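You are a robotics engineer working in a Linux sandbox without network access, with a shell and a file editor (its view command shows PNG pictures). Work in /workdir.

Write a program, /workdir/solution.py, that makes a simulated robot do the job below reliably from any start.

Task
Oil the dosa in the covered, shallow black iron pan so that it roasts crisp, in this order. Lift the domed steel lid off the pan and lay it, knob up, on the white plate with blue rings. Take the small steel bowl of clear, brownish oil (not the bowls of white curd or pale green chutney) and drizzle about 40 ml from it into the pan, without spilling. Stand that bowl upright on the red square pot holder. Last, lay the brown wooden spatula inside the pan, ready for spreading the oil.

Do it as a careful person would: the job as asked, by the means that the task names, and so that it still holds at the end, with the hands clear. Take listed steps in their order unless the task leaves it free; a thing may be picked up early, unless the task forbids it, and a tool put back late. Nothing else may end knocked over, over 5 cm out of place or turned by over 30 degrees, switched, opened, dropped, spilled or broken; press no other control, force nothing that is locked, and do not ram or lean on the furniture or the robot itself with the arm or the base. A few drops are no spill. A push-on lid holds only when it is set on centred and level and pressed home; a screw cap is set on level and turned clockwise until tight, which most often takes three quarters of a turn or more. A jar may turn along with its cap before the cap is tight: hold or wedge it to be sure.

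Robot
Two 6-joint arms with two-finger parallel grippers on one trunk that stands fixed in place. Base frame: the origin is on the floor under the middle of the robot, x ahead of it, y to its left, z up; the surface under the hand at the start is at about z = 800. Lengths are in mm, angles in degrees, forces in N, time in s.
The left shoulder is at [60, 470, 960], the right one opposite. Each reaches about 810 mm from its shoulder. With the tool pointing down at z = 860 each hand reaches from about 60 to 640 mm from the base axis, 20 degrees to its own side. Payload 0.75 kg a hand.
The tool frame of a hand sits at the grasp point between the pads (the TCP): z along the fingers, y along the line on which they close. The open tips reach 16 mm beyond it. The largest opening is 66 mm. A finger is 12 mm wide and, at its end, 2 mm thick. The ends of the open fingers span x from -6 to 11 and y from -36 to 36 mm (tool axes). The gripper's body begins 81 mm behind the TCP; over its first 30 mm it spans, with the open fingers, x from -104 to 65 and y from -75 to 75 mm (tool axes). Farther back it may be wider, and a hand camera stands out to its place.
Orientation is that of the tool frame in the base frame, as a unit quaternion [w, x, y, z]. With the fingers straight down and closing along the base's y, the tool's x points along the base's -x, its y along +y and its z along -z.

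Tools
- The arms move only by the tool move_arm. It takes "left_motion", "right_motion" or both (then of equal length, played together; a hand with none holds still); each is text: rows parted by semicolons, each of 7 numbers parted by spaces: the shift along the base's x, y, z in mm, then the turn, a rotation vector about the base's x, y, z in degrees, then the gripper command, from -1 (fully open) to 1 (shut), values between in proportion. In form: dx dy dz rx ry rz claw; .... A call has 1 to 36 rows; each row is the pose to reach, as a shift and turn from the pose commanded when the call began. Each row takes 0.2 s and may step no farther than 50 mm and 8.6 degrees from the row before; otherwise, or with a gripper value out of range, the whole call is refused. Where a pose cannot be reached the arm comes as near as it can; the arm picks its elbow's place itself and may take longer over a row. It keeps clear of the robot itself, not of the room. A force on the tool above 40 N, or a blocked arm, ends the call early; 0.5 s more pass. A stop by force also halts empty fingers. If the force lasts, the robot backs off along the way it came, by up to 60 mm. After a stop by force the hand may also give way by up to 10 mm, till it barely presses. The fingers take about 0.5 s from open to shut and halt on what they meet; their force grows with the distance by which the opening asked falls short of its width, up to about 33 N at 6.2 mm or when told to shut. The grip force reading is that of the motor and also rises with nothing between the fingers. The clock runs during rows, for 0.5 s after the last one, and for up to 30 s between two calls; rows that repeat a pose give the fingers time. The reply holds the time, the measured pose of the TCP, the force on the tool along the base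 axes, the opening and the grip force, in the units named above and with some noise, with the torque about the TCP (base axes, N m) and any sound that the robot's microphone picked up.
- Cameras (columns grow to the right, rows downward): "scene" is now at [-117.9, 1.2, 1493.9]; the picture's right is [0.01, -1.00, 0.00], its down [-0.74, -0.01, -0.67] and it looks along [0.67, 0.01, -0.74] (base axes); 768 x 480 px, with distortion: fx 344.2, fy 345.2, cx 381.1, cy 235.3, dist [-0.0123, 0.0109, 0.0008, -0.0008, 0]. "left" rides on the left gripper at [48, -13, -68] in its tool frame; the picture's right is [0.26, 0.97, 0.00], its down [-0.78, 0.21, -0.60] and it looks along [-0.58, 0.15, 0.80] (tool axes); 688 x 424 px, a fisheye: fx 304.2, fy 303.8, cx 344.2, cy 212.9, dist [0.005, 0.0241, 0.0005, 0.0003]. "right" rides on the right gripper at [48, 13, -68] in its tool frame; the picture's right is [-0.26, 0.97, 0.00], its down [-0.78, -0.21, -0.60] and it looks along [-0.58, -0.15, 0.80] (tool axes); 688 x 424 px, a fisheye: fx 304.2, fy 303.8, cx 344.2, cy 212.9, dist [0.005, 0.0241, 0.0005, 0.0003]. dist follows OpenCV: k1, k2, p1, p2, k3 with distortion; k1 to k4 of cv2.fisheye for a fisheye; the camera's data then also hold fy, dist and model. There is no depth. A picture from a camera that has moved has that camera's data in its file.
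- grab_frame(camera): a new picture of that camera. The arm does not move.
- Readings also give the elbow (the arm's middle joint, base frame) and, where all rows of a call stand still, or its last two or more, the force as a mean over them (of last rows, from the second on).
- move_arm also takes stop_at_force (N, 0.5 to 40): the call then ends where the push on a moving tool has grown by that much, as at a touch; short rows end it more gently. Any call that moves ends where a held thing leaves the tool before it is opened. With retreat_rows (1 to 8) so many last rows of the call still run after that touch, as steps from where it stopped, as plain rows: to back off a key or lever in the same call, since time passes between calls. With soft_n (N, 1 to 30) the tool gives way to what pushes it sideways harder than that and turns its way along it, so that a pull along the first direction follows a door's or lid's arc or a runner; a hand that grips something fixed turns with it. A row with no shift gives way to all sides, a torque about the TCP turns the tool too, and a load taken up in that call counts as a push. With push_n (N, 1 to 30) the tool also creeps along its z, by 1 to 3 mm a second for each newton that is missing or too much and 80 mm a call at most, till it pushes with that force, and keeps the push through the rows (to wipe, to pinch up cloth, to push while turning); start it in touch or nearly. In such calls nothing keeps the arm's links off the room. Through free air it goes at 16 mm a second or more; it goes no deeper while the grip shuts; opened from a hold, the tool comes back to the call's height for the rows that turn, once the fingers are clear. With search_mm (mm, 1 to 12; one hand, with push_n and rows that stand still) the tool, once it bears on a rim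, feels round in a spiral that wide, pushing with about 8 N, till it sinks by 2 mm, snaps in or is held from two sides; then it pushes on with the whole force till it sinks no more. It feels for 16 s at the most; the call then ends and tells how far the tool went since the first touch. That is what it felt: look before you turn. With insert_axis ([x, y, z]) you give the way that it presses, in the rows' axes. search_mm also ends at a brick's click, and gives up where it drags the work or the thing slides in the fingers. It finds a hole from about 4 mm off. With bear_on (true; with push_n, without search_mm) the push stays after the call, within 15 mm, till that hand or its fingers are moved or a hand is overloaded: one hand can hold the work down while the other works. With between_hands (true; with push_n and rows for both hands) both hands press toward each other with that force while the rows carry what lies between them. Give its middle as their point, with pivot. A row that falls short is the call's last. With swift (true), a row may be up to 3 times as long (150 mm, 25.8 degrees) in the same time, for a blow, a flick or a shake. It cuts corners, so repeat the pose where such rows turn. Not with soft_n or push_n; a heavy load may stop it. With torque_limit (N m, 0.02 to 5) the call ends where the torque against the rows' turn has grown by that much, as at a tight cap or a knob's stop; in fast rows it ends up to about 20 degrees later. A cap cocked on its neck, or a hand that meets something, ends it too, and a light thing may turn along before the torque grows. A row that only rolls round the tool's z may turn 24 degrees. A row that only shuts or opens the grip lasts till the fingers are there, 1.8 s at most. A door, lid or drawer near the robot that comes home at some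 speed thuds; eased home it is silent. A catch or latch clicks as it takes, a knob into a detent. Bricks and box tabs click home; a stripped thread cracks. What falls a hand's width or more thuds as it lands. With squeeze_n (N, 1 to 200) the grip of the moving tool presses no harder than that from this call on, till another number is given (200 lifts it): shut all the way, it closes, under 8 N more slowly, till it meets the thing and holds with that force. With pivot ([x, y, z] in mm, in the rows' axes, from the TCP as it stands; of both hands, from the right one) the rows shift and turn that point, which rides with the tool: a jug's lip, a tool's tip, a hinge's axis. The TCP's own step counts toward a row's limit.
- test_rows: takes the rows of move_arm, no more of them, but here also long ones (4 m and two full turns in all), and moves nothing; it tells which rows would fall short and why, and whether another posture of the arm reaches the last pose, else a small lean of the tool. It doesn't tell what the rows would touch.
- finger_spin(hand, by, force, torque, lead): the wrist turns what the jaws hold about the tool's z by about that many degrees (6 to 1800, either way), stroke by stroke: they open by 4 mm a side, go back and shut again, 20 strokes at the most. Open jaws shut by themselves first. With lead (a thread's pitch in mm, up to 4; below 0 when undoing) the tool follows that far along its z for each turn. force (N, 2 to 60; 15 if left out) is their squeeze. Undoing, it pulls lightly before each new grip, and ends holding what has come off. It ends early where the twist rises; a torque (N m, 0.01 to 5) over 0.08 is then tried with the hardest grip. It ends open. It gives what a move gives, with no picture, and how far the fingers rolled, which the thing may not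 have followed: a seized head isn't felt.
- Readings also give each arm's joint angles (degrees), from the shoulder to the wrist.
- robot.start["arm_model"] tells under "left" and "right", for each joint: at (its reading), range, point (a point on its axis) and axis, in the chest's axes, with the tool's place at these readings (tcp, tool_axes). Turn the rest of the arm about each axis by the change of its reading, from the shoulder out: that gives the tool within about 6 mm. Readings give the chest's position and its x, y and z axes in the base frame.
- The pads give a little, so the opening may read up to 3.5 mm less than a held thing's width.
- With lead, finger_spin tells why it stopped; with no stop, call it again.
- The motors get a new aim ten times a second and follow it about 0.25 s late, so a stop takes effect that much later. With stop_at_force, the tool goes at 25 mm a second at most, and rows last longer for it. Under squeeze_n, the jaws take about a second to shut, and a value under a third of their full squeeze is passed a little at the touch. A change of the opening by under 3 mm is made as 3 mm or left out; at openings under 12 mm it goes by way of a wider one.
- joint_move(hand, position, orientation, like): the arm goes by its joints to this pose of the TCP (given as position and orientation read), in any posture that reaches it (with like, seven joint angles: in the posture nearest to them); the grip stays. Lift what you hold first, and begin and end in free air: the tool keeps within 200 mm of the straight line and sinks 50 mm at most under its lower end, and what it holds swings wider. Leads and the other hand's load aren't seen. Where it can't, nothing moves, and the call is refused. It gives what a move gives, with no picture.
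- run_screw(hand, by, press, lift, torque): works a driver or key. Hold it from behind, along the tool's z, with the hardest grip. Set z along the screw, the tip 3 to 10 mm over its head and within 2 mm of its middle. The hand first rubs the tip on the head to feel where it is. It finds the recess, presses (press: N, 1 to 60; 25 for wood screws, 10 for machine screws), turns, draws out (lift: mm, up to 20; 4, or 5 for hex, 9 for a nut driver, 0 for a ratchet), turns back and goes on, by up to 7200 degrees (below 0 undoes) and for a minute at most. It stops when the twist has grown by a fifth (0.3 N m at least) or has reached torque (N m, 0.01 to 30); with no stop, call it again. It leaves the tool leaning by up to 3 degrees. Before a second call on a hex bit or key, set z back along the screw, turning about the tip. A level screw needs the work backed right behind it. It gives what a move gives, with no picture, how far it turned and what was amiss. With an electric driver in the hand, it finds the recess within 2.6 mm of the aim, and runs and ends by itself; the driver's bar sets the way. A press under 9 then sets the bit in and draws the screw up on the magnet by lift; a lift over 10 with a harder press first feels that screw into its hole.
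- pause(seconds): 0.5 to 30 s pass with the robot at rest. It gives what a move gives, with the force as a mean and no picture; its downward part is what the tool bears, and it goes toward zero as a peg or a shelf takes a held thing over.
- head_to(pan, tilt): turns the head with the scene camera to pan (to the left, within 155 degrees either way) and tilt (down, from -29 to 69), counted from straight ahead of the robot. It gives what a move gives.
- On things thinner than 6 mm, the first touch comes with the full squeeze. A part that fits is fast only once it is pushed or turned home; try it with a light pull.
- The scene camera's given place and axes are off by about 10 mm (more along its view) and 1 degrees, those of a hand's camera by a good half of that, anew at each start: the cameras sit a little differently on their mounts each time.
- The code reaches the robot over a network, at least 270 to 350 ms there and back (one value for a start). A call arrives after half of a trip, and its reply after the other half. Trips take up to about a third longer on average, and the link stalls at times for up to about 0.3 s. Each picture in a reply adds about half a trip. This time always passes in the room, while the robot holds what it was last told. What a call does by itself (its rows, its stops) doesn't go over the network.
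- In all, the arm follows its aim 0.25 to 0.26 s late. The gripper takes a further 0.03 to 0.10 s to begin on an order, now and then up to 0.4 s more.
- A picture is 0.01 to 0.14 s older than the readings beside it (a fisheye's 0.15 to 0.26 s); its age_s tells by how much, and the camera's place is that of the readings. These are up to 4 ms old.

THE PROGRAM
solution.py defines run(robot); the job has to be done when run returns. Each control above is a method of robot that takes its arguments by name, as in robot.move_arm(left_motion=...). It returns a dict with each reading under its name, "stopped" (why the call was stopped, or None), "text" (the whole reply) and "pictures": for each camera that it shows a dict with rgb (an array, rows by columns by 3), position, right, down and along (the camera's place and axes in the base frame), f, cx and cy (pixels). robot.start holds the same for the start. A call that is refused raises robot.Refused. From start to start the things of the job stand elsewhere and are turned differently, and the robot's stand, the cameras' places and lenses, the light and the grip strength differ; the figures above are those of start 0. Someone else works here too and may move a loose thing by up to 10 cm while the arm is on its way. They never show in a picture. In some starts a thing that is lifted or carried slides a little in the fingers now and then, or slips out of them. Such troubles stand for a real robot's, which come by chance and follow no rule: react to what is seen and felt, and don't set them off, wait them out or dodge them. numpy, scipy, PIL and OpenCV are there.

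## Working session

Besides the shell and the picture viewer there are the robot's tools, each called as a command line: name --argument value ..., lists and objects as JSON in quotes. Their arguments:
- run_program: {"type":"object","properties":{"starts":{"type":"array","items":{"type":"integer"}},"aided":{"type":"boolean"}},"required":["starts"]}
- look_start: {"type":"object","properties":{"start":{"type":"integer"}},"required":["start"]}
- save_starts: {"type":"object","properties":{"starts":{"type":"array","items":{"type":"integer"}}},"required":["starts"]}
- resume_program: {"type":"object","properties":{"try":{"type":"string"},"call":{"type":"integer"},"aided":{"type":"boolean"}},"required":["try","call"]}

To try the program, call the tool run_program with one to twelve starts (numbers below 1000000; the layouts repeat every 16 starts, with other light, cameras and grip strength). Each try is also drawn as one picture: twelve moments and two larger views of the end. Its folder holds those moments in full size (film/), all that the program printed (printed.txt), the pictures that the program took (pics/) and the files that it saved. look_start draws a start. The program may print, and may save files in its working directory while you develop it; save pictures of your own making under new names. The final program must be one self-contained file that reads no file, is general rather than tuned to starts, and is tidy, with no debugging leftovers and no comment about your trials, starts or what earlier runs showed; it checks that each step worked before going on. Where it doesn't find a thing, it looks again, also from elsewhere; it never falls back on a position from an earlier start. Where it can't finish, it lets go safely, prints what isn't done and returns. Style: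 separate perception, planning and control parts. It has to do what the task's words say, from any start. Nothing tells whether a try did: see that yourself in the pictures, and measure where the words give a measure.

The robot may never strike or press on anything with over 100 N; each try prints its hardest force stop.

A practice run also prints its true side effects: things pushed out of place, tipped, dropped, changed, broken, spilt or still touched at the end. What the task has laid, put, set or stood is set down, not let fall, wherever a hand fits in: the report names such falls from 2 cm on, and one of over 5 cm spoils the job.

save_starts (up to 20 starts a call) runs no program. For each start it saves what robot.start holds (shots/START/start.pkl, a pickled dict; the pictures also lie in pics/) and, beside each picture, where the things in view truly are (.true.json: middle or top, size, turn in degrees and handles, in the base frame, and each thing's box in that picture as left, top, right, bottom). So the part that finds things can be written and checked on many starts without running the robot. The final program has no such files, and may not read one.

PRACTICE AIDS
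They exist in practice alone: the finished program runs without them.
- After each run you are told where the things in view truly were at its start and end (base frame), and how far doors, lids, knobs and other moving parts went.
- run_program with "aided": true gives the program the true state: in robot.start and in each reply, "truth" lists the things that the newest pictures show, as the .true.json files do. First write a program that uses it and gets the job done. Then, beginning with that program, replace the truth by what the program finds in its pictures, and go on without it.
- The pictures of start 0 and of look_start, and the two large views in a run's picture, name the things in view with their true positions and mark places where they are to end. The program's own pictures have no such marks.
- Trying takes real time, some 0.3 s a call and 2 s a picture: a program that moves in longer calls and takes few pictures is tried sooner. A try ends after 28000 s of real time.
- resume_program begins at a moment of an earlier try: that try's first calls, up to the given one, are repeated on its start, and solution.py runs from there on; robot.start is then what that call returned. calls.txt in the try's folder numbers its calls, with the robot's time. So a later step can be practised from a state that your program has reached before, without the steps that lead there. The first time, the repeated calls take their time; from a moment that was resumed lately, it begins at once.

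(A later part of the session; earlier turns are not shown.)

```bash
cd /workdir; cat src/4_control.py; cat dev/e27.py; cat dev/build.sh
```

```text
# --------------------------------------------------------------------------------------
# Control: hands and head
# --------------------------------------------------------------------------------------
class Trouble(Exception):
    """Something went wrong with a step; it may be worth another try."""


class Hand:
    """One arm with its gripper and camera, steered in closed loop on its readings."""

    def __init__(self, body, name):
        self.body, self.name = body, name
        self.side = 1 if name == "left" else -1
        self.arm = Arm(body.robot.start, name)
        self.mount = STATED_MOUNT[name]
        self.skew = np.eye(3)  # turns the tool's read axes into its true ones
        self.offset = np.zeros(3)  # from where the head sees a place to where this arm reads it
        self.slack = np.zeros(3)  # where waist, shoulder and elbow stand in their play, -1 to 1
        self.claw = -1.0
        self.load = None  # the thing that the fingers hold
        self.held = None  # its pose in the tool frame
        self.narrowest = 0.0  # the least opening of a firm grip on it
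        self.firm = False
        self.parted = {}  # where loads were let go or lost, by their names

    def reading(self, what):
        return self.body.readings[f"{self.name}_{what}"]

    @property
    def pose(self):
        w, x, y, z = self.reading("orientation")
        return Pose(np.array(self.reading("position"), float),
                    self.skew @ Rotation.from_quat([x, y, z, w]).as_matrix())

    @property
    def opening(self):
        return self.reading("grip_width")

    @property
    def load_pose(self):
        return self.pose.then(self.held)

    @property
    def stretched(self):
        return self.arm.spare(self.as_read(self.pose)) < 48

    def bulk(self):
        """Convex parts that together enclose the arm and its load, where the head sees them."""
        pose, half = self.pose, self.opening / 2
        parts = [np.vstack([box((-4, 12), (-half - 5, half + 5), [18]),
                            box((-37, 25), (-half - 40, half + 40), [-81])]),
                 box((-45, 45), (-75, 75), (-135, -81)), box((-104, 75), (-35, 35), (-135, -60))]
        parts = [pose.out(part) for part in parts]
        joints = [pose.out([0, 0, -135]), pose.out([0, 0, -self.arm.hand]),
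                  np.array(self.reading("elbow")), self.arm.shoulder]
        girth = box(*[(-26, 26)] * 3)
        parts += [np.vstack([a + girth, b + girth]) for a, b in zip(joints, joints[1:])]
        parts += [self.load_pose.out(self.load.bulk)] if self.load else []
        return [part - self.offset for part in parts]

    def as_read(self, pose):
        return Pose(pose.p, self.skew.T @ pose.R)

    def leaning(self, point, heading, least, spare=20.0):
        """The pose at a point with the smallest lean that leaves the arm some stretch to spare."""
        for lean in np.arange(least, 66.0):
            pose = Pose(np.asarray(point, float), tool_axes(heading, lean))
            if self.arm.spare(self.as_read(pose)) >= spare:
                break
        return pose

    def picture(self):
        return View(self.body.robot.grab_frame(camera=self.name)["pictures"][self.name])

    def look(self):
        view = self.picture()
        read = view.pose.then(STATED_MOUNT[self.name].inverse())
        view.pose = Pose(read.p, self.skew @ read.R).then(self.mount)
        view.hidden = finger_mask(view, self.mount, self.opening)
        return view

    def level_by(self, found):
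        """Learns the hand's true tilt from a level thing that it has just seen; returns its place.
        A thing that seems to lean more than a hand can be off does lean."""
        if angle_between(found.axis, UP) > 7.5:
            return found
        correction, tcp = swing(found.axis, UP), self.pose.p
        self.skew = correction @ self.skew
        return found._replace(centre=tcp + correction @ (found.centre - tcp), axis=UP)

    def match(self, seen, read, within=np.inf):
        """Learns the offset from one place as the head sees it and as this arm reads it. A change
        that is not within bounds is put down to a thing that was moved in between."""
        if apart(seen + self.offset, read) < within:
            self.offset[:2] = (read - seen)[:2]

    def level(self, point, z):
        """The point at a true height, as this arm reads it."""
        return at_height(point, z + self.offset[2])

    def _rows(self, path):
        """Rows for a path, led by the play of every joint that changes its direction."""
        start = self.as_read(self.pose)
        angles, slack = self.arm.angles(start), self.slack
        lead = self.arm.lead(start, slack)
        rows, last = [], np.zeros(6)
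        for pose in map(self.as_read, path):
            ahead = self.arm.angles(pose)
            slack = np.clip(slack + (ahead - angles) / 0.1, -1, 1)
            angles = ahead
            led = self.arm.nudged(pose, self.arm.lead(pose, slack) - lead)
            row = np.r_[led.p - start.p, turn_vector(led.R @ start.R.T)]
            parts = int(max(np.linalg.norm(row[:3] - last[:3]) / 48,
                            np.linalg.norm(row[3:] - last[3:]) / 8.3)) + 1
            rows += [last + (row - last) * k / parts for k in range(1, parts + 1)]
            last = row
        return rows, slack

    def _play(self, rows):
        """Runs rows in as many calls as they need; tells why they were stopped, if they were."""
        done, stopped = np.zeros(6), None
        for first in range(0, len(rows), MAX_ROWS):
            chunk = rows[first:first + MAX_ROWS]
            text = ";".join(" ".join(f"{v:.2f}" for v in (
                *(row[:3] - done[:3]), *turn_vector(turn(row[3:]) @ turn(done[3:]).T), self.claw))
                for row in chunk)
            stopped = self.body.call("move_arm", **{f"{self.name}_motion": text}).get("stopped")
            if stopped:
                self.slack = np.array([0.0, 0.64, 0.0])  # the aim is now where the arm stands
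            self._feel_grip()
            if stopped:
                break
            done = chunk[-1]
        return stopped

    def _part(self):
        load, self.load = self.load, None
        self.parted[load.name] = self.load_pose
        return load

    def _feel_grip(self):
        if self.load and self.opening < EMPTY_OPENING:
            raise Trouble(f"the {self._part().name} slipped out of the fingers")
        if self.load and self.firm and self.opening < self.narrowest:
            self.firm = False
            raise Trouble(f"the {self.load.name} is slipping")

    def follow(self, path):
        rows, self.slack = self._rows(path)
        return self._play(rows + rows[-1:])

    def move(self, goal, pace=BRISK, pivot=(0, 0, 0)):
        """A stretched arm is now and then stopped by its own friction. It then starts anew, as
        long as it gains ground."""
        for spent in range(8):
            start = self.pose
            if not self.follow(straight_path(start, goal, pace, pivot)):
                return
            stuck = spent > 1 and np.linalg.norm(self.pose.p - start.p) < 3
            if stuck or self.arm.spare(self.as_read(start)) > 65:
                break
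        raise Trouble(f"the {self.name} arm was stopped on its way")

    def reach(self, goal, pace=BRISK, pivot=(0, 0, 0), within=2.5, tries=4):
        """Moves to a pose and corrects till the readings agree with it."""
        for _ in range(tries):
            self.move(goal, pace, pivot)
            if (np.linalg.norm(self.pose.p - goal.p) < within and
                    np.linalg.norm(turn_vector(self.pose.R @ goal.R.T)) < 0.5 * within):
                break

    def draw_in(self):
        """Near full stretch, the joints' friction reads as an overload when shoulder and elbow
        fold together. So they take turns: the shoulder lifts, the elbow lowers and draws in."""
        base = self.pose
        for _ in range(8):
            if not self.stretched:
                break
            for joint, height, ahead in ((SHOULDER, 20, 1.5), (ELBOW, 0, 0)):
                x, _, z = self.arm.stroke(self.as_read(self.pose), joint,
                                          base.p[2] + height - self.pose.p[2]).p
                self.move(Pose(np.array([x + ahead, base.p[1], z]), base.R), GENTLE)

    def carry(self, goal, pace, within=4.0, tries=2):
        """Takes the load to a pose."""
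        self.reach(goal.then(self.held.inverse()), pace, self.held.p, within, tries)

    def convey(self, route, pace):
        """Carries in short moves, so that the load keeps its height and a failing grip is felt."""
        for pose in route:
            self.carry(pose, pace, tries=1)

    def lower(self, gap, beyond):
        """Goes down in small steps till the load or the fingers rest on what lies about gap below:
        the hand then stays behind its aim, and the force grows beyond the joints' friction.
        Tells whether that happened before it had gone so far beyond."""
        floor, step = self.pose.p[2] - gap - beyond, self.arm.give(self.pose)
        self.move(self.pose.shifted(min(5 - gap, -step) * UP), GENTLE)
        friction, lags = self.reading("ft_force")[2], []
        while True:
            aim = self.pose.shifted(-step * UP)
            self.move(aim, CREEP)
            lags.append(self.pose.p[2] - aim.p[2])
            push = self.reading("ft_force")[2] - friction
            if push > 7 or (push > 4 and lags[-1] > 0.5 * step) or sum(lags[-3:]) > 2.15 * step:
                break
            if self.pose.p[2] < floor:
                return False
        self._play([np.r_[0, 0, max(0.8 * sum(lags[-3:]), step), 0, 0, 0]] * 2)
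        return True

    def rise(self, by):
        """Lifts the hand just off what it touches."""
        height = self.pose.p[2] + by
        for _ in range(5):
            if self.pose.p[2] < height - 0.7:
                self.move(Pose(at_height(self.pose.p, height), self.pose.R), CREEP)

    def set_opening(self, width):
        self.claw = float(np.clip(1 - 2 * width / FULL_OPENING, -1, 1))
        self._play([np.zeros(6)] * 3)

    def grasp(self, thing, pose, narrowest, widest):
        """Shuts the fingers on a thing that stands at a pose."""
        before = self.opening
        self.set_opening(0)
        if not narrowest <= self.opening <= widest:
            self.set_opening(before)
            raise Trouble(f"the fingers missed the {thing.name}")
        self.load, self.held = thing, self.pose.inverse().then(pose)
        self.narrowest, self.firm = narrowest, True

    def release(self):
        self._part()
        self.set_opening(self.opening + 34)


class Body:
    """The robot: two hands, the head's camera and the newest readings."""

    def __init__(self, robot):
        self.robot = robot
        self.readings = dict(robot.start)
        self.left, self.right = Hand(self, "left"), Hand(self, "right")
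        self.head_pan = None
        self.head_ahead = 0.0  # how far its camera sits ahead of its stated place
        self.eye = None  # where that camera was at the last look

    def call(self, tool, **arguments):
        reply = getattr(self.robot, tool)(**arguments)
        self.readings.update(reply)
        return reply

    def look(self, pan=0):
        if pan != self.head_pan:
            self.call("head_to", pan=pan, tilt=HEAD_TILT)
            self.head_pan = pan
        view = View(self.robot.grab_frame(camera="scene")["pictures"]["scene"])
        view.pose = view.pose.shifted(self.head_ahead * view.pose.R[:, 2])
        self.eye = view.pose.p
        return view


# practice experiment: the bowl is treated as slipping at several places
WATCH = ['steel oil bowl']
_feel, _job, _stage = Hand._feel_grip, [], [0]
def _feel_grip(self):
    _feel(self)
    job = _job[0]
    if self.load is not BOWL or not self.firm: return
    p = self.load_pose.p - self.offset; d = apart(p, job.pan.centre); h = apart(p, job.holder.centre); done = job.dose.complete
    when = [not done and d < 100, done and d > 45, done and 135 < d, done and h < 100 and d > 215, False][_stage[0]]
    if when and p[2] > 880:
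        _stage[0] += 1; self.firm = False
        raise Trouble(f"forced slip {_stage[0]} at {d:.0f} from the pan, {h:.0f} from the holder")
Hand._feel_grip = _feel_grip
def run(robot):
    job = Job(robot); _job.append(job); job.wake()
    print(job.attempt(job.lay_lid, job.lid_is_laid), job.attempt(job.pour_oil, job.oil_is_poured), round(job.dose.poured), job.attempt(job.stand_bowl, job.bowl_stands, 8))
#!/bin/bash
# build.sh final | dev | <experiment file>
cd /workdir
case $1 in
 final) cat src/[1-5]*.py | grep -v '#DEV$' > solution.py;;
 dev) cat src/[1-5]*.py dev/devlog.py > solution.py;;
 *) cat src/[1-5]*.py $1 dev/devlog.py > solution.py;;
esac
cat src/[1-5]*.py | grep -v '#DEV$' > dev/sol.py
python3 -m py_compile solution.py dev/sol.py
```

```bash
cd /workdir; cat src/2a_fit.py src/2b_things.py
```

```text
# --------------------------------------------------------------------------------------
# Perception: fitting outlines to edges
# --------------------------------------------------------------------------------------
def outline_pixels(view, points, tangents, light_side):
    """Pixels of an outline and its unit normals in the picture, pointing to the light side."""
    pixels = view.project(points)
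    along = unit(view.project(points + 0.2 * tangents) - pixels)
    normals = np.stack([-along[..., 1], along[..., 0]], -1)
    side = np.sum((view.project(points + 0.2 * light_side) - pixels) * normals, -1)
    return pixels, normals * np.where(side < 0, -1, 1)[..., None]


def nearest_edges(view, image, pixels, normals, reach):
    """The steepest rise of the image within reach along each normal, and its steepness."""
    steps = np.arange(-reach - 1, reach + 1.01, 0.5)
    probes = pixels[:, None] + normals[:, None] * steps[None, :, None]
    profile = view.sample(image, probes)
    slope = (profile[:, 2:] - profile[:, :-2]) * view.shows(probes[:, 1:-1])
    steps = steps[1:-1]
    best = np.argmax((slope * (1 - 0.4 * (steps / (reach + 1)) ** 2))[:, 1:-1], 1) + 1
    rows = np.arange(len(best))
    before, peak, after = (slope[rows, best + k] for k in (-1, 0, 1))
    fine = np.clip(0.5 * (before - after) / np.minimum(before - 2 * peak + after, -1e-6), -1, 1)
    return pixels + normals * (steps[best] + 0.5 * fine)[:, None], peak


def fit_outline(view, image, model, guess, spread, reaches, contrast=0.04):
    """Fits model(x) -> (points, tangents, light_side) to the edges of an image.

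    spread is how far each parameter is expected to lie from zero. Returns the parameters
    and the share of the visible outline that lies on an edge."""
    x = np.array(guess, float)
    support = 0.0
    for reach in reaches:
        pixels, normals = outline_pixels(view, *model(x))
        edges, steepness = nearest_edges(view, image, pixels, normals, reach)
        visible = view.shows(pixels)
        weight = np.clip(steepness / contrast - 0.3, 0, 1) * visible

        def misfit(y):
            return np.sum((view.project(model(y)[0]) - edges) * normals, 1)

        for _ in range(3):
            w = weight / np.sqrt(1 + (misfit(x) / max(0.5, reach / 3)) ** 2)
            x = least_squares(lambda y: np.r_[w * misfit(y), y / spread], x, method="lm",
                              x_scale=spread, max_nfev=40).x
        support = np.sum(weight * (np.abs(misfit(x)) < 1.2)) / max(visible.sum(), 0.4 * len(edges))
    return x, float(support)


def shift_scores(view, image, outline, shifts, contrast=0.04):
    """For each shift of an outline, how much of it then lies on edges (at most 1)."""
    points, tangents, light_side = outline
    normals = outline_pixels(view, points, tangents, light_side)[1]
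    slope_v, slope_u = np.gradient(image)
    scores = []
    for chunk in np.array_split(shifts, 1 + len(shifts) // 4000):
        pixels = view.project(points[None] + chunk[:, None])
        rise = (view.sample(slope_u, pixels, 0) * normals[:, 0]
                + view.sample(slope_v, pixels, 0) * normals[:, 1])
        visible = view.shows(pixels)
        scores.append(np.sum(np.tanh(rise / contrast) * visible, 1)
                      / np.maximum(visible.sum(1), 0.7 * len(points)))
    return np.concatenate(scores)


def peaks(places, scores, count, gap):
    """Indices of the best-scoring places that lie apart from each other."""
    scores, found = np.array(scores, float), []
    while len(found) < count and np.isfinite(scores).any():
        found.append(int(np.argmax(scores)))
        scores[np.linalg.norm(places - places[found[-1]], axis=1) < gap] = -np.inf
    return found


def shift_grid(reach, step, axes=np.eye(3)):
    """All shifts up to reach in steps of step along three axes (columns)."""
    lines = [s * np.arange(-round(r / s), round(r / s) + 1) for r, s in zip(reach, step)]
    return np.stack(np.meshgrid(*lines), -1).reshape(-1, 3) @ axes.T


class Found(NamedTuple):
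    """A thing's place, with the share of its outline that was found in the picture."""
    centre: np.ndarray
    axis: np.ndarray
    support: float
    yaw: float = 0.0
    thing: "Thing" = None
    beyond: float = 0.0  # by how much its size in the picture puts it farther away than guessed

    @property
    def pose(self):
        return Pose(self.centre, swing(UP, self.axis) @ turn([0, 0, self.yaw]))


# --------------------------------------------------------------------------------------
# Perception: where a hand's camera sits, told by the fingers' edges in its picture
# --------------------------------------------------------------------------------------
FULL_OPENING = 66.0
STATED_MOUNT = {
    hand: Pose(np.array([47.6, 12.65 * s, -68.0]),
               square_axes([[-0.2562 * s, 0.9666, 0.0], [-0.7756, -0.2054 * s, -0.5969],
                            [-0.5769, -0.1533 * s, 0.8023]]))
    for hand, s in (("left", -1), ("right", 1))}
# Straight edges of one finger in tool axes, y counted outward from its gripping face.
FINGER_EDGES = (((8.2, 0, 16), (-1.8, 0, 16), 8),
                ((-1.8, 0, 16), (-23.6, 6.1, -45), 20),
                ((8.2, 1.9, 16), (13.8, 14.15, -12), 16))
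FINGER_HULL = ((9, -1, 17), (-3, -1, 17), (9, 3, 17), (-25, 5, -45), (-37, 8, -75), (15, 16, -12),
               (25, 0, -35), (25, 32, -35), (-25, 40, -45), (25, 40, -60), (13, 5, -75))


def on_finger(point, side, opening):
    return np.asarray(point, float) * [1, side, 1] + [0, side * opening / 2, 0]


def finger_outline(opening):
    points, tangents, light_side = [], [], []
    for side in (1, -1):
        for start, end, count in FINGER_EDGES:
            a, b = on_finger(start, side, opening), on_finger(end, side, opening)
            edge = a + np.linspace(0.12, 0.9, count)[:, None] * (b - a)
            points.append(edge)
            tangents.append(np.tile(unit(b - a), (count, 1)))
            light_side.append(unit(edge - on_finger((3, 4, -10), side, opening)))
    return np.vstack(points), np.vstack(tangents), np.vstack(light_side)


def finger_mask(view, mount, opening):
    """The pixels that a hand's own fingers and the lens's dark corners cover."""
    mask = np.zeros(view.hidden.shape, np.uint8)
    share = np.linspace(0, 1, 8)[:, None, None, None]
    for side in (1, -1):
        corners = on_finger(FINGER_HULL, side, opening)
        points = (corners[None, :, None] * share + corners[None, None] * (1 - share)).reshape(-1, 3)
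        pixels = view.seen_from(mount).project(points)
        cv2.fillConvexPoly(mask, cv2.convexHull(pixels.astype(np.int32)), 1)
    v, u = np.indices(mask.shape)
    return (mask > 0) | (np.hypot(u - view.middle[0], v - view.middle[1]) > 335)


def measure_mount(view, hand, opening):
    """The camera's true pose in the tool frame, and how well the fingers' edges fit it."""
    stated = STATED_MOUNT[hand]
    local = view.seen_from(stated)
    points, tangents, light_side = outline = finger_outline(opening)
    shifts = shift_grid([16, 16, 32], [0.8, 0.8, 2.0], stated.R)
    scores = shift_scores(local, view.shade(2.0), outline, shifts, 0.05)

    def model(x):
        R = turn(x[3:])
        return (points - stated.p + x[:3]) @ R.T + stated.p, tangents @ R.T, light_side @ R.T

    spread = np.array([9, 9, 9, 0.8, 0.8, 0.8])
    x, support = max((fit_outline(local, view.shade(), model, np.r_[shifts[i], 0, 0, 0], spread,
                                  (6, 3, 2, 1.5)) for i in peaks(shifts, scores, 4, 3.0)),
                     key=lambda fit: fit[1])
    return Pose(stated.p - x[:3], turn(x[3:]).T @ stated.R), support


# --------------------------------------------------------------------------------------
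# Perception: the things of the job
# --------------------------------------------------------------------------------------
COUNTER = 800.0
WORKTOP = (at_height([500, -40], COUNTER), (380, 680))  # the middle and reach of a full search
COUNTER_POINTS = shift_grid([180, 560, 0], [20, 20, 1]) + [400, 0, COUNTER]
PLATE_RADIUS = 130.0
LID_RADIUS, LID_HEIGHT = 116.0, 824.0
KNOB_RADIUS, KNOB_RISE = 16.8, 56.5
BOWL_RADIUS, BOWL_DEPTH = 47.5, 61.0
HOLDER_THICKNESS = 12.0
PAN_RIM = 826.0


def resampled(corners, count, density=(1, 1)):
    """Points on a closed polygon in the plane z = 0, spread with a density along x and along y."""
    corners = np.vstack([corners, corners[:1]])
    run = np.r_[0, np.cumsum(np.linalg.norm(np.diff(corners, axis=0) * density, axis=1))]
    at = np.linspace(0, run[-1], count, endpoint=False)
    return np.stack([np.interp(at, run, corners[:, 0]), np.interp(at, run, corners[:, 1]), 0 * at], 1)


def circle(radius, z=0.0, count=96):
    return ring([0, 0, z], radius, count=count)[0]


def rounded_square(half, corner):
    points = circle(corner)
    return resampled((points + np.sign(points + 1e-6) * (half - corner))[:, :2], 96)


def mirrored(side):
    side = np.array(side, float)
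    return resampled(np.vstack([side * [1, -1], side[::-1]]), 120, (1, 4))


class Thing(NamedTuple):
    """How a thing looks: its outline (anticlockwise) at its height, the turn after which that
    repeats, the image in which it is lighter than its ground, and a test of its colours.
    bulk encloses the whole thing."""
    name: str
    outline: np.ndarray
    height: float
    image: Callable
    looks_right: Callable
    contrast: float
    least_support: float = 0.5
    period: float = 0.0
    rounding: float = 0.0
    bulk: np.ndarray = None

    def known(self):
        """The thing close to where it is known to be: its outline then is enough."""
        return self._replace(looks_right=lambda view, pose: True, least_support=0.6)

    def edges(self, pose, eye=None):
        """The outline's points, tangents and inward directions, as it shows to an eye."""
        tangents = unit(np.gradient(self.outline, axis=0)) @ pose.R.T
        points, inward = pose.out(self.outline), np.cross(pose.R[:, 2], tangents)
        if eye is not None:
            grazed = unit(np.cross(tangents, eye - points))
            points = points + self.rounding * (inward + grazed)
        return points, tangents, inward


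def step_across(view, image, pose, inner, outer):
    return view.typical(image, pose.out(inner)) - view.typical(image, pose.out(outer))


def is_ringed_plate(view, pose):
    blueness = view.tint(BLUE, RED, 0.5)
    rings = max(step_across(view, blueness, pose, circle(r), circle(128 if r < 120 else 90))
                for r in range(98, 126, 2))
    return (step_across(view, view.shade(), pose, circle(114), circle(142)) > 0.8 and rings > 0.0
            and not has_knob(view, pose))


def has_knob(view, pose):
    return step_across(view, view.shade(), pose, circle(6, KNOB_RISE), circle(70, 25)) < -0.45


def crowns_dome(view, pose):
    """A dark knob with bright steel all round it."""
    dome, shade = pose.out(np.vstack([circle(50, -26), circle(70, -32)])), view.shade()
    return view.typical(shade, dome, 0.05) - view.typical(shade, pose.out(circle(7))) > 0.3


def is_red(view, pose):
    return step_across(view, view.tint(RED, GREEN), pose, circle(52), circle(100)) > 0.45


def is_wooden(view, pose, least=0.08):
    """Browner along the handle than on either side of it."""
    handle, image = np.linspace([-75, 0, 0], [75, 0, 0], 30), brownness(view)
    return all(least < step_across(view, image, pose, handle, handle + [0, aside, 0]) < 0.6
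               for aside in (-24, 24))


def is_polished(view, pose):
    """A bowl whose far rim glints, and whose outer wall mirrors the dark counter."""
    shade, heading = view.shade(), heading_of(view.pose.p - pose.p)
    near, far = arc(heading - 45, heading + 45), arc(heading + 130, heading + 230)
    return (max(step_across(view, shade, pose, r * far, 66 * far) for r in range(39, 54, 2)) > 0.55
            and step_across(view, shade, pose, circle(28), 43 * near - 28 * UP) > 0.35)


def holds_oil(view, pose):
    """Yellow-brown where the bowl's floor shows, yellower there than the far wall and the
    outside, and darker than curd or chutney would be."""
    nearer = unit(view.pose.p - pose.p) * [1, 1, 0]
    floor, far_wall, outside = (pose.p + circle(radius) + nearer * distance
                                for radius, distance in ((15, 28), (5, -46), (6, 80)))
    yellowness, shade = view.tint(RED, BLUE), view.shade()
    plain = max(view.typical(yellowness, far_wall), view.typical(yellowness, outside))
    return (view.typical(yellowness, floor, 0.7) - plain > 0.06 and is_polished(view, pose)
            and abs(view.typical(view.tint(RED, GREEN), floor) - 0.1) < 0.25
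            and view.typical(shade, pose.out(circle(30))) - view.typical(shade, COUNTER_POINTS) < 0.8)


def is_dosa(view, pose):
    return (step_across(view, view.tint(RED, BLUE), pose, circle(70), circle(110, 10)) > 0.2
            and step_across(view, view.tint(RED, GREEN), pose, circle(70), circle(110, 10)) < 0.45
            and step_across(view, view.shade(), pose, circle(70), circle(110, 10)) > 0.5)


def redness(view):
    """How much redder than the counter, up to the dull red of the pot holder's piping."""
    red, green = view.blurred(0.8)[..., RED], view.blurred(0.8)[..., GREEN]
    excess = red - green - view.typical(red - green, COUNTER_POINTS)
    return np.clip(excess / view.typical(green, COUNTER_POINTS), 0, 0.6)


def warmth(view):
    """How much redder than grey, which holds even where the counter and the wood glare."""
    red, rest = view.blurred(0.8)[..., RED], view.blurred(0.8)[..., GREEN:].mean(-1)
    return np.clip((red - rest) / view.typical(rest, COUNTER_POINTS), -1, 0.6)


def brownness(view):
    """Reddish but not yellowish: wood stands out from the oiled dosa as well as from the pan."""
    return view.tint(RED, GREEN) - 0.22 * view.tint(GREEN, BLUE)


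def darkness(view):
    return -view.shade()


def glints(view):
    """Thin bright lines, such as a steel rim, in the colour that the pot holder lacks."""
    return cv2.morphologyEx(np.log(view.blurred(0.6)[..., GREEN]), cv2.MORPH_TOPHAT, np.ones((5, 5)))


def outlined(view):
    """Brightness with every edge drawn light, so that a rim shows against a lighter ground too."""
    slopes = np.gradient(np.log(view.blurred(0.8)), axis=(0, 1))
    return view.shade() + 2 * np.sqrt(np.square(slopes).sum(0).mean(-1))


def whiteness(view):
    """Brightness without thin dark lines, such as the plate's rings."""
    return cv2.morphologyEx(view.shade(), cv2.MORPH_CLOSE,
                            cv2.getStructuringElement(cv2.MORPH_ELLIPSE, (7, 7)))


PLATE = Thing("plate", circle(PLATE_RADIUS), 823, whiteness, is_ringed_plate, 0.12, 0.6)
LID = Thing("lid", circle(LID_RADIUS), LID_HEIGHT, View.shade, has_knob, 0.08, 0.6)
KNOB = Thing("lid's knob", circle(KNOB_RADIUS, count=48), LID_HEIGHT + KNOB_RISE, darkness,
             crowns_dome, 0.1, rounding=4.0,
             bulk=np.vstack([circle(LID_RADIUS + 3, -KNOB_RISE), circle(75, -25), circle(20, 3)]))
BOWL = Thing("oil bowl", circle(BOWL_RADIUS), COUNTER + BOWL_DEPTH, View.shade, holds_oil, 0.05, 0.4,
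             bulk=np.vstack([circle(BOWL_RADIUS + 4), circle(44, -BOWL_DEPTH)]))
DOSA = Thing("pan with the dosa", circle(94), 806, View.shade, is_dosa, 0.12, 0.3)
HOLDER = Thing("pot holder", rounded_square(75, 38), 807, redness, is_red, 0.08, 0.7, period=90,
               rounding=4.0)
SPATULA = Thing("spatula",
                mirrored([(-113, 5), (-50, 6.5), (53, 7.5), (78, 16.5), (108, 19), (113, 15)]),
                807, warmth, is_wooden, 0.03, 0.65, period=360, rounding=5.0,
                bulk=box((-118, 118), (-22, 22), (-8, 8)))
LOOSE_BOWL = BOWL.known()._replace(image=outlined, contrast=0.13)  # on any ground, once let go
STANDING_BOWL = BOWL.known()._replace(outline=circle(48.5), height=BOWL.height + HOLDER_THICKNESS,
                                      image=glints)
LAID_SPATULA = SPATULA._replace(height=820, image=brownness, contrast=0.02, least_support=0.55,
                                looks_right=partial(is_wooden, least=0.03))
# Across the pan's rim the spatula's blade may be turned any way, so only its handle tells.
HANDLE = LAID_SPATULA._replace(outline=np.roll(SPATULA.outline, 60, 0)[32:-31], rounding=6.0,
                               least_support=0.45)
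# What the head sees of them past the right hand.
HELD_BOWL = STANDING_BOWL._replace(outline=48.5 * arc(-20, 116, 2))
HELD_SPATULA = LAID_SPATULA.known()._replace(least_support=0.45)


def likely_places(view, image, thing, near, reach, yaw):
    """Places and turns at which a thing's outline matches the picture, seen from above."""
    step = 2.0
    half = int(np.abs(thing.outline).max() * 1.3 / step) + 2
    xs, ys = (np.arange(-r - half * step, r + half * step, step) for r in reach)
    places = np.stack(np.meshgrid(xs, ys, 0.0, indexing="ij"), -1)[:, :, 0] + near
    pixels = view.project(places)
    seen = cv2.erode(view.shows(pixels).astype(np.float32), np.ones((3, 3)))
    slopes = np.gradient(cv2.GaussianBlur(view.sample(image, pixels), (0, 0), 1.2))
    size = np.hypot(*slopes) + 1e-6
    layers = [slope * seen * np.tanh(size / (0.6 * thing.contrast)) / size for slope in slopes] + [seen]
    yaws = np.arange(0, max(thing.period, 1), 6.0) if yaw is None else yaw + np.arange(-24, 25, 4.0)
    scores = []
    for each in yaws:
        points, _, inward = thing.edges(Pose(np.zeros(3), turn([0, 0, each])))
        cells = tuple(np.round(points[:, :2] / step).astype(int).T + half)
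        sums = []
        for layer, weight in zip(layers, (inward[:, 0], inward[:, 1], 1.0)):
            kernel = np.zeros((2 * half + 1,) * 2, np.float32)
            np.add.at(kernel, cells, weight)
            sums.append(cv2.filter2D(layer, -1, kernel)[half:-half, half:-half])
        scores.append((sums[0] + sums[1]) / np.maximum(sums[2], 0.45 * len(points)))
    best = np.max(scores, 0)
    tops = (best > 0.15) & (best >= cv2.dilate(best, np.ones((3, 3))))
    places, best = places[half:-half, half:-half][tops], best[tops]
    turns = yaws[np.argmax(scores, 0)[tops]]
    return [Found(places[i], UP, best[i], turns[i]) for i in peaks(places, best, 400, 12.0)]


def fit_thing(view, image, thing, guess, reaches, tilt=2.0):
    """Fits a thing's outline. A hand's view tells its distance and tilt as well; from the head,
    its distance is better taken from the height at which it lies."""
    sight = unit(guess.centre - view.pose.p)
    spread = np.array([30, 30, 10, tilt, tilt, 5] if view.fisheye else [30, 30, 12, 0.3, 0.3, 5])

    def placed(x):
        return Found(guess.centre + [x[0], x[1], 0] + x[2] * sight, turn([x[3], x[4], 0]) @ guess.axis,
                     0.0, guess.yaw + x[5] * (thing.period > 0), thing)

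    x, support = fit_outline(view, image, lambda x: thing.edges(placed(x).pose, view.pose.p),
                             np.zeros(6), spread, reaches, thing.contrast)
    return placed(x * [1, 1, view.fisheye, 1, 1, 1])._replace(support=support, beyond=x[2])


def follow_up(view, thing, guess, reach, tilt=3.0):
    """The best fit of a thing near a guess in a hand's view; reach is across and along the sight."""
    sight = unit(guess.centre - view.pose.p)
    across = unit(np.cross(sight, guess.axis + [0.01, 0.0, 0.0]))
    distance = np.linalg.norm(guess.centre - view.pose.p)
    step = max(2.2 * distance / view.focal[0], reach[0] / 24)
    steps = [step, step, step * distance / np.abs(thing.outline).max()]
    shifts = shift_grid([reach[0], *reach], steps, np.stack([across, np.cross(sight, across), sight], 1))
    image = thing.image(view)
    coarse = cv2.GaussianBlur(image, (0, 0), 1.0)
    guesses = []
    for lean in (-tilt, 0, tilt):
        leaning = guess._replace(axis=turn(across * lean) @ guess.axis)
        outline = [part[::2] for part in thing.edges(leaning.pose, view.pose.p)]
        scores = shift_scores(view, coarse, outline, shifts, thing.contrast)
        guesses += [leaning._replace(centre=guess.centre + shifts[i], support=scores[i])
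                    for i in peaks(shifts, scores, 3, 3 * step)]
    guesses.sort(key=lambda found: -found.support)
    return max((fit_thing(view, image, thing, each, (5, 3.5, 2.5, 1.5), tilt) for each in guesses[:5]),
               key=lambda found: found.support)


def find(view, thing, near=WORKTOP[0], reach=WORKTOP[1], yaw=None):
    """The best place within reach of a point at which the picture shows a thing, or None."""
    image = thing.image(view)
    places = likely_places(view, image, thing, at_height(near, thing.height), reach, yaw)
    alike = (place for place in places if thing.looks_right(view, place.pose))
    reaches = (10, 6, 4, 2.5, 1.5) if view.fisheye else (5, 3, 2, 1.5)
    fits = [fit_thing(view, image, thing, place, reaches) for place in islice(alike, 6)]
    for found in sorted(fits, key=lambda fit: -fit.support):
        if found.support >= thing.least_support and thing.looks_right(view, found.pose):
            return found
    return None


def nearer_than_stated(view):
    """How far the head's camera sits ahead of its stated place, by the sizes of lid and plate.
    Their bright edges make them look a little larger than they are."""
    ahead = 0.0
    for _ in range(2):
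        moved = view.seen_from(view.pose.shifted(ahead * view.pose.R[:, 2]))
        errors = [found.beyond + 10 for found in (find(moved, LID), find(moved, PLATE)) if found]
        ahead -= np.mean(errors) if errors else 0.0
    return float(ahead)
```

```bash
cd /workdir; cat src/2c_oil.py src/3b_poses.py; cat dev/t106.py; cat dev/devlog.py
```

```text
# --------------------------------------------------------------------------------------
# Perception: the held bowl and the oil in it, seen from the side
# --------------------------------------------------------------------------------------
HELD_BOWL_SUPPORT = 0.54  # the least share of its outline that has to be found


def wall_radius(depth):
    """The bowl's outer radius at a depth under its rim."""
    return 44.5 - 0.082 * depth


def facing(bowl, eye):
    """The bowl's frame, with x toward an eye. The other hand's fingers are on its y side."""
    across = unit(np.cross(bowl.axis, eye - bowl.centre))
    return Pose(bowl.centre, np.stack([np.cross(across, bowl.axis), across, bowl.axis], 1))


RIM_ARC, NEAR_ARC, HEEL_ARC, OIL_ARC = arc(-216, 56), arc(-60, 52), arc(-68, 60), arc(148, 236, 1.5)


def bowl_outline(bowl, eye):
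    """Both edges of the bright rim, and the dark heel and sides against the dosa."""
    pose = facing(bowl, eye)
    eye = pose.into(eye)
    heel = HEEL_ARC * 37.0 - 48.9 * UP
    grazed = unit(np.cross(np.cross(UP, HEEL_ARC), eye - heel))
    parts = [(RIM_ARC * BOWL_RADIUS, np.cross(UP, RIM_ARC), -RIM_ARC),
             (NEAR_ARC * 44.6, np.cross(UP, NEAR_ARC), NEAR_ARC),
             (heel + 3.4 * grazed, np.cross(UP, HEEL_ARC), grazed)]
    for side, top in ((-1, 18), (1, 36)):
        depths = np.arange(top, 48, 3.0)[:, None]
        outward = toward(side * np.degrees(np.arccos(wall_radius(0) / max(eye[0], 50)))) + 0 * depths
        parts.append((outward * wall_radius(depths) - depths * UP, UP + 0 * depths, outward))
    points, tangents, light_side = map(np.vstack, zip(*parts))
    return pose.out(points), tangents @ pose.R.T, light_side @ pose.R.T


def fit_held_bowl(view, guess):
    def placed(x):
        return guess._replace(centre=guess.centre + x[:3], axis=turn([x[3], x[4], 0]) @ guess.axis)

    x, support = fit_outline(view, view.shade(), lambda x: bowl_outline(placed(x), view.pose.p),
                             np.zeros(5), np.array([15, 15, 15, 8, 8]), (4, 3, 2, 1.5, 1.5), 0.05)
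    return placed(x)._replace(support=support)


def find_held_bowl(view, pose, reach):
    """The bowl within reach of a pose, from which it may have turned if it has slid. Strong edges
    count extra, since the polished wall is full of weak ones."""
    def merit(found):
        outline = bowl_outline(found, view.pose.p)
        return found.support + shift_scores(view, view.shade(), outline, np.zeros((1, 3)), 0.2)[0]

    guess = Found(pose.p, pose.R[:, 2], 0.0)
    sight = unit(guess.centre - view.pose.p)
    across = unit(np.cross(sight, UP))
    axes = np.stack([across, np.cross(sight, across), sight], 1)
    shifts = shift_grid([reach] * 3, [1.5, 1.5, 5], axes)
    guesses = []
    for roll, pitch, _ in shift_grid([7, 15, 0], [7, 5, 1]):
        leaning = guess._replace(axis=turn(across * pitch + np.cross(UP, across) * roll) @ guess.axis)
        outline = [part[::3] for part in bowl_outline(leaning, view.pose.p)]
        scores = shift_scores(view, view.shade(1.3), outline, shifts, 0.12)
        guesses += [leaning._replace(centre=guess.centre + shifts[i], support=scores[i])
                    for i in peaks(shifts, scores, 2, 6.0)]
    guesses.sort(key=lambda found: -found.support)
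    return max((fit_held_bowl(view, each) for each in guesses[:8]), key=merit)


def oil_line(pose, depth, up):
    """Where a surface with the normal up, at a depth on the bowl's axis, meets the far wall."""
    up = up @ pose.R
    depths = (depth + wall_radius(depth) * (OIL_ARC @ up) / up[2])[:, None]
    points = OIL_ARC * (wall_radius(depths) - 0.7) - depths * UP
    return pose.out(points), np.cross(UP, OIL_ARC) @ pose.R.T, np.tile(pose.R[:, 2], (len(points), 1))


class Oil(NamedTuple):
    """The oil's surface: its depth under the middle of the rim, its normal, and how clearly
    the wall's colour changes there."""
    depth: float
    up: np.ndarray
    tinge: float


def find_oil(view, bowl):
    """Where the oil begins, the far wall turns green: less red and less blue at once. Deeper
    down it only turns browner. Brightness tells little, as the wall mirrors the room."""
    pose, tints = facing(bowl, view.pose.p), (view.tint(GREEN, RED), view.tint(GREEN, BLUE))

    def up(slope):
        return turn(slope * unit(pose.R[:, 0] * [1, 1, 0])) @ UP

    depths, guesses = np.arange(2, 52, 0.5), []
    for slope in np.arange(-6, 6.1, 1.5):
        pixels = view.project(np.array([oil_line(pose, depth, up(slope))[0] for depth in depths]))
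        profiles = [np.mean(view.sample(tint, pixels), 1) for tint in tints]
        rise = np.min([profile[8:] - profile[:-8] for profile in profiles], 0)
        guesses.append((rise.max(), depths[5 + np.argmax(rise)], slope))
    tinge, depth, slope = max(guesses)
    x = fit_outline(view, view.shade() - sum(tints), lambda x: oil_line(pose, depth + x[0], up(x[1])),
                    [0, slope], np.array([5.0, 3.0]), (2.5, 2, 2), 0.03)[0]
    return Oil(depth + x[0], up(x[1]), tinge)


# --------------------------------------------------------------------------------------
# Planning: where the hands go
# --------------------------------------------------------------------------------------
HEAD_TILT = 47.0
LID_LIFT = 28.0
BOWL_OPENING = SPATULA_OPENING = 40.0
BOWL_SAG = 7.0  # how far the bowl rolls in the fingers as they take its weight
BOWL_LEAN = 45.0
SPATULA_BALANCE = 8.0  # from its middle toward the blade


def upright(centre, heading):
    return Pose(np.asarray(centre, float), turn([0, 0, heading]))


def lean_of(pose):
    return angle_between(pose.R[:, 2], -UP)


def heading_of_tool(pose):
    return heading_of(np.cross(pose.R[:, 1], UP))


def spaced(corners, step):
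    """Points along straight legs, at most step apart."""
    for a, b in zip(corners, corners[1:]):
        count = int(np.ceil((apart(a, b) - 2) / step))
        yield from (a + (b - a) * k / count for k in range(1, count + 1))


def rest_pose(hand):
    return Pose(np.array([300.0, 460.0 * hand.side, 1120.0]), tool_axes(0, 20))


def wall_poses(hand):
    """Poses in which the fingers stand out against the bare wall."""
    y, headings = (400.0, (-12, -28)) if hand.side > 0 else (-310.0, (30, 46))
    return [Pose(np.array([395.0, y, 1220.0]), tool_axes(heading, 72)) for heading in headings]


def search_poses(hand):
    """Poses from which a hand's camera sees its half of the counter."""
    return [Pose(np.array([x, y * hand.side, 1080.0]), tool_axes(-heading * hand.side, 12))
            for x, y, heading in ((260, 400, 0), (300, 140, 30), (480, 220, 25))]


def standing_off(pose, back, up):
    """A pose drawn back, against the way the fingers lean, and up."""
    return pose.shifted(up * UP - back * toward(heading_of_tool(pose)))


def knob_grip(hand, knob):
    pose = hand.leaning(knob + [0, 0, 25], hand.arm.bearing(knob), 15)
    return Pose(knob - [0, 0, 1], pose.R)


def out_from_under(lid, plate):
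    """The shift that frees a lid which has slid under the plate's rim."""
    away = unit((lid.centre - plate) * [1, 1, 0])
    overlap = LID_RADIUS + PLATE_RADIUS + 12 - apart(lid.centre - KNOB_RISE * lid.axis, plate)
    return overlap * away + 6 * UP if overlap > 0 and lid.axis @ away < -0.05 else np.zeros(3)


def bowl_heading(hand, point):
    """The right hand comes at the bowl from the right: far out so that it passes between stove
    and jar, nearer in so that its wrist stays bent, as far as the arm's length allows."""
    bend = np.interp(apart(point, hand.arm.shoulder), [575, 650], [33, 5])
    return float(np.interp(point[0], [520, 640], [hand.arm.bearing(point) + bend, 45]))


def bowl_overlook(rim):
    return Pose(np.minimum(rim + [-130, -60, 165], [570, 0, 1100]), tool_axes(35, 25))


def bowl_grip(hand, bowl):
    """One finger inside and one outside the wall on the bowl's left. The more the fingers have
    to lean, the less deep they can go before the inner one meets the rim behind it."""
    heading = bowl_heading(hand, bowl.centre)
    wall = bowl.centre + 45 * toward(heading + 90) - 3 * toward(heading)
    pose = hand.leaning(wall, heading, BOWL_LEAN, 23)
    pose = pose.shifted((0.6 * (lean_of(pose) - BOWL_LEAN) - 8.5) * UP)
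    return pose.turned(turn_vector(swing(UP, bowl.axis)), bowl.centre)


def bowl_route(hand, start, goal, pan):
    """Straight out from between stove and jar, then to the goal, no higher than need be."""
    corner = np.r_[np.clip(540, start[0] - 120, start[0]), start[1:]]
    for point in spaced([start, corner, goal], 25):
        rise = np.interp(apart(point, pan), [20, 45, 215, 260], [32, 37, 37, 26])
        yield upright(hand.level(point, BOWL.height + rise), bowl_heading(hand, point))


def level_spot(point, pan, holder):
    """The nearest place at which the bowl stands on neither the pan's wall or handles nor the
    pot holder's edge."""
    spots, foot = point + shift_grid([150, 150, 0], [5, 5, 1]), circle(50)
    return next(spot for spot in sorted(spots, key=partial(apart, point))
                if np.ptp(ground_under(spot + foot, pan)) < 1 and not 25 < apart(spot, holder) < 135)


def pouring_place(hand, dosa):
    """The oil runs down the outer wall, so the lip stands beyond the dosa's middle. The dosa is
    the bowl's background for the left camera."""
    heading = bowl_heading(hand, dosa)
    centre = dosa + 15 * toward(heading + 90) + 24 * toward(heading)
    return upright(hand.level(centre, BOWL.height + 31), heading)


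def tipped(bowl, angle):
    """A bowl tipped about its lip, which lies opposite the fingers, and lowered so that its heel
    is close above the dosa."""
    bowl = bowl.turned(angle * bowl.R[:, 0], bowl.out([0, -BOWL_RADIUS, 0]))
    return bowl.shifted(-np.interp(angle, [0, 22, 36], [0, 17, 26]) * UP)


def watch_pose(hand, bowl):
    """The left camera looks into the held bowl from the side, clear of the other hand."""
    heading = heading_of(bowl.R[:, 0])
    axes = tool_axes(heading - 167, 27)
    return Pose(bowl.p + 160 * toward(heading + 15) + 145 * UP - axes @ hand.mount.p, axes)


def either_way(heading, wanted):
    """A heading or its opposite, whichever is nearer to a wanted one."""
    return wanted + wrap(2 * (heading - wanted)) / 2


def ground_under(points, pan):
    """The height of the counter, the dosa, or the pan's wall and handles."""
    dx, dy, _ = (points - pan).T
    inside = np.hypot(dx, dy) < np.interp(np.abs(dx), [8, 38], [175, 126])
    return np.where(inside, np.interp(np.hypot(dx, dy), [96, 122], [DOSA.height, PAN_RIM]), COUNTER)


def at_rest(spatula, pan, eye):
    """How a spatula that an eye sees near the pan must lie: with its balance point lowest."""
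    along, slopes = np.arange(-113.0, 114, 2), np.arange(-0.3, 0.3, 0.005)
    ends = spatula.centre + np.outer(along[[0, -1]], toward(spatula.yaw))
    for _ in range(3):
        ground = ground_under(np.linspace(*ends, len(along)), pan)
        heights = np.max(ground + 7 - np.outer(slopes, along - SPATULA_BALANCE), 1)
        slope = slopes[np.argmin(heights)]
        drops = heights.min() + slope * (along[[0, -1]] - SPATULA_BALANCE) - eye[2]
        ends = eye + (ends - eye) * (drops / (ends - eye)[:, 2])[:, None]
    yaw = heading_of(ends[1] - ends[0])
    return spatula._replace(centre=ends.mean(0), axis=unit(UP - slope * toward(yaw)), yaw=yaw)


def spatula_grip(hand, spatula, pan):
    """Across the handle where it balances, finger ends on the counter, leaning along it as much
    as the arm needs to reach the pan."""
    lean = lean_of(hand.leaning(at_height(pan, 860), hand.arm.bearing(pan), 18, 40))
    axes = swing(UP, spatula.axis) @ tool_axes(either_way(spatula.yaw, 60), lean)
    ends = spatula.pose.out([SPATULA_BALANCE, 0, -6])
    return Pose(ends - axes @ [3.0, 0.0, 16.0] + 5 * np.sin(np.radians(lean)) * UP, axes)


def spatula_route(hand, pan, bowl):
    """Low over the counter and the pan's rim, but over the bowl if that is in the way."""
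    start, first = hand.load_pose.p, heading_of(hand.load_pose.R[:, 0])
    spin = wrap(hand.arm.bearing(pan) - heading_of_tool(hand.pose))
    for point in spaced([start, pan], 45):
        pose = upright(point, first + spin * apart(point, start) / apart(pan, start))
        room = min(apart(bowl, pose.out([along, 0, 0])) for along in range(-160, 161, 10))
        rise = np.interp(room, [75, 100], [95, 42])
        yield pose._replace(p=hand.level(point, SPATULA.height + rise))


# --------------------------------------------------------------------------------------
# Planning: how far to tip the bowl
# --------------------------------------------------------------------------------------
class Dose:
    """Keeps count of the oil poured, by the fall of its level in the upright bowl.

    Tipped by an angle, the bowl keeps the oil that lies under a level plane through its lip."""
    WANTED = 40.0
    ML_PER_MM = 5.75
    LIP = 41.6  # the fall of that plane on the bowl's axis, for a slope of one

    def __init__(self):
        self.first = self.depth = None
        self.bias = 0.0  # by how much the bowl acts as if it were tipped farther
        self.trust = 0.4  # the share of what is missing that the next pour may aim at

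    @property
    def poured(self):
        return 0.0 if self.first is None else (self.depth - self.first) * self.ML_PER_MM

    @property
    def complete(self):
        return self.poured >= self.WANTED - 3

    def angle_for(self, depth):
        return float(np.degrees(np.arctan2(depth, self.LIP)))

    def begin(self, depth):
        """Takes in the level in a bowl that has yet to show how it pours."""
        self.first = depth if self.first is None else self.first
        self.depth, self.bias, self.trust = depth, 0.0, 0.4

    def note(self, depth, angle, rolled):
        """Takes in the level after a pour, in which the bowl rolled in the fingers by so much."""
        ran, self.depth = depth - self.depth > 0.4, depth
        self.bias = self.angle_for(depth) - angle - (0.0 if ran else 1.0 if self.poured > 25 else 2.0)
        self.trust = 0.7 if rolled > 1.5 or self.WANTED - self.poured > 30 else 1.0

    def next_angle(self):
        fall = self.trust * (self.WANTED - self.poured) / self.ML_PER_MM
        return self.angle_for(self.depth + fall) - self.bias
from mounts import *
import re
from sol import *
from multiprocessing import Pool
def dataset(runs):
    J=[]
    for d in runs:
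        mounts(d); L=open(d+'/log.txt').read().split('\n'); on=False
        for i,l in enumerate(L):
            on=on or l.startswith('TROUBLE')
            if on and re.match(r'(homing|sighted) oil bowl',l):
                m=re.search(r"#(\d+) pic right \('steel oil', \[(.*?)\]",L[i-1])
                if m: J.append((d,int(m.group(1)),l.split()[0],np.array(m.group(2).split(','),float)+[0,0,30]))
    return J
def job(j):
    d,n,kind,c=j; v=lv(d,'v%03d'%n)
    f=find_held_bowl(v,Pose(c,np.eye(3)),30)
    u=v.project(f.centre-20*UP).astype(int); h=int(min(170,max(70,75*300/np.linalg.norm(c-v.pose.p))))
    y0=max(u[1]-int(h*.8),0); x0=max(u[0]-h,0); box=(x0,y0,x0+2*h,y0+int(1.6*h)); im=zoom(v.rgb,box,100/h,1,0.75)
    dots(im,v.project(bowl_outline(f,v.pose.p)[0])[::2],box,100/h,(0,255,0),1); cv2.putText(im,'%s %d %.2f'%(d[-4:],n,f.support),(3,12),0,0.4,(0,255,255),1)
    return j,(f.centre,f.axis,f.support),im
if __name__=='__main__':
    J=dataset(['runs/034_start2000']+sorted(glob.glob('runs/035*')))
    with Pool(2) as p: R=p.map(job,J,2)
    pickle.dump([r[:2] for r in R],open('/tmp/loose.pkl','wb'))
    print(len(R)); cv2.imwrite('/tmp/m2.png',grid([r[2] for r in R],10))

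# ---- development wrapper: logs every call ----
import pickle as _pk, traceback as _tb, time as _time
np.set_printoptions(precision=1, suppress=True, linewidth=200)
_LOG = open('log.txt', 'w')
def _fmt(x):
    if isinstance(x, Found): return f'<{x.centre} tilt {x.axis[:2]*57.3} sup {x.support:.2f} yaw {x.yaw:.0f}>'
    return str(round(x, 2)) if isinstance(x, (float, np.floating)) else str(x)
def log(*a):
    _LOG.write(' '.join(map(_fmt, a)) + '\n'); _LOG.flush()
WATCH = globals().get('WATCH', ['steel oil bowl', 'wooden spatula'])
LOOSE = {'steel pan lid': 856, 'dinner plate': 900, 'steel oil bowl': 834, 'iron dosa pan': 900, 'pot holder': 900, 'wooden spatula': 810, 'oil spoon': 900}
class _Spy:
    def __init__(s, robot):
        s._r = robot; s.start = robot.start; s.Refused = robot.Refused; s.n = 0; s.truth = {}; s.last = robot.start
        s._truth(robot.start)
    def _truth(s, r):
        for o in r.get('truth') or []:
            old = s.truth.get(o['name']); s.truth[o['name']] = o
            if old and o['name'] == 'steel oil bowl' and o.get('tilt') != old.get('tilt'): log('  # TILT', s.n, o.get('tilt'))
            if old and o['name'] in LOOSE and o['centre'][2] < LOOSE[o['name']] and old['centre'][2] < LOOSE[o['name']] and np.hypot(*np.subtract(o['centre'], old['centre'])[:2]) > 6:
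                log('MOVED', s.n, o['name'], old['centre'], o['centre'], old.get('yaw'), o.get('yaw'))
    def __getattr__(s, name):
        def f(**k):
            s.n += 1
            r = getattr(s._r, name)(**k); s._truth(r)
            if name == 'grab_frame':
                cam = k['camera']; p = dict(r['pictures'][cam])
                cv2.imwrite(f'v{s.n:03d}_{cam}.png', np.asarray(p.pop('rgb'))[..., ::-1])
                _pk.dump((p, {a: b for a, b in s.last.items() if a not in ('pictures', 'truth', 'text')}, r.get('truth')), open(f'v{s.n:03d}_{cam}.pkl', 'wb'))
                log(f'  #{s.n} pic {cam}', *[(o['name'][:9], o['centre'], o.get('tilt')) for o in r.get('truth') or [] if o['name'] in WATCH])
            else:
                if 'time' in r: s.last = r
                hs = [h for h in ('left', 'right') if h + '_motion' in k] or ['right']
                for h in hs:
                    if h + '_position' not in r: log(f'  #{s.n}', name, r.get('text')); continue
                    w, x, y, z = r[h + '_orientation']; R = Rotation.from_quat([x, y, z, w]).as_matrix()
                    extra = [l for l in r['text'].split('\n') if not l.startswith(('time', 'left', 'right', 'chest', 'head'))]
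                    log(f'  #{s.n}', name[:4], h[0], len(k.get(h + '_motion', '').split(';')), 't', r['time'], r[h + '_position'], 'hd %.1f lean %.1f yz %.1f' % (heading_of(R[:, 1]) - 90, angle_between(R[:, 2], -UP), np.degrees(np.arcsin(R[2, 1]))),
                        'F', r[h + '_ft_force'], 'w', r[h + '_grip_width'], r[h + '_grasp_force'], 'q', [round(v) for i, v in enumerate(r[h + '_joint angles']) if i != 2], (r['stopped'] or '')[:70], *[e for e in extra if not e.startswith('stopped')])
            return r
        return f
_real_run = run
def run(robot):
    try: _real_run(_Spy(robot))
    except Exception:
        log(_tb.format_exc()); print(_tb.format_exc().splitlines()[-1][:150])
```

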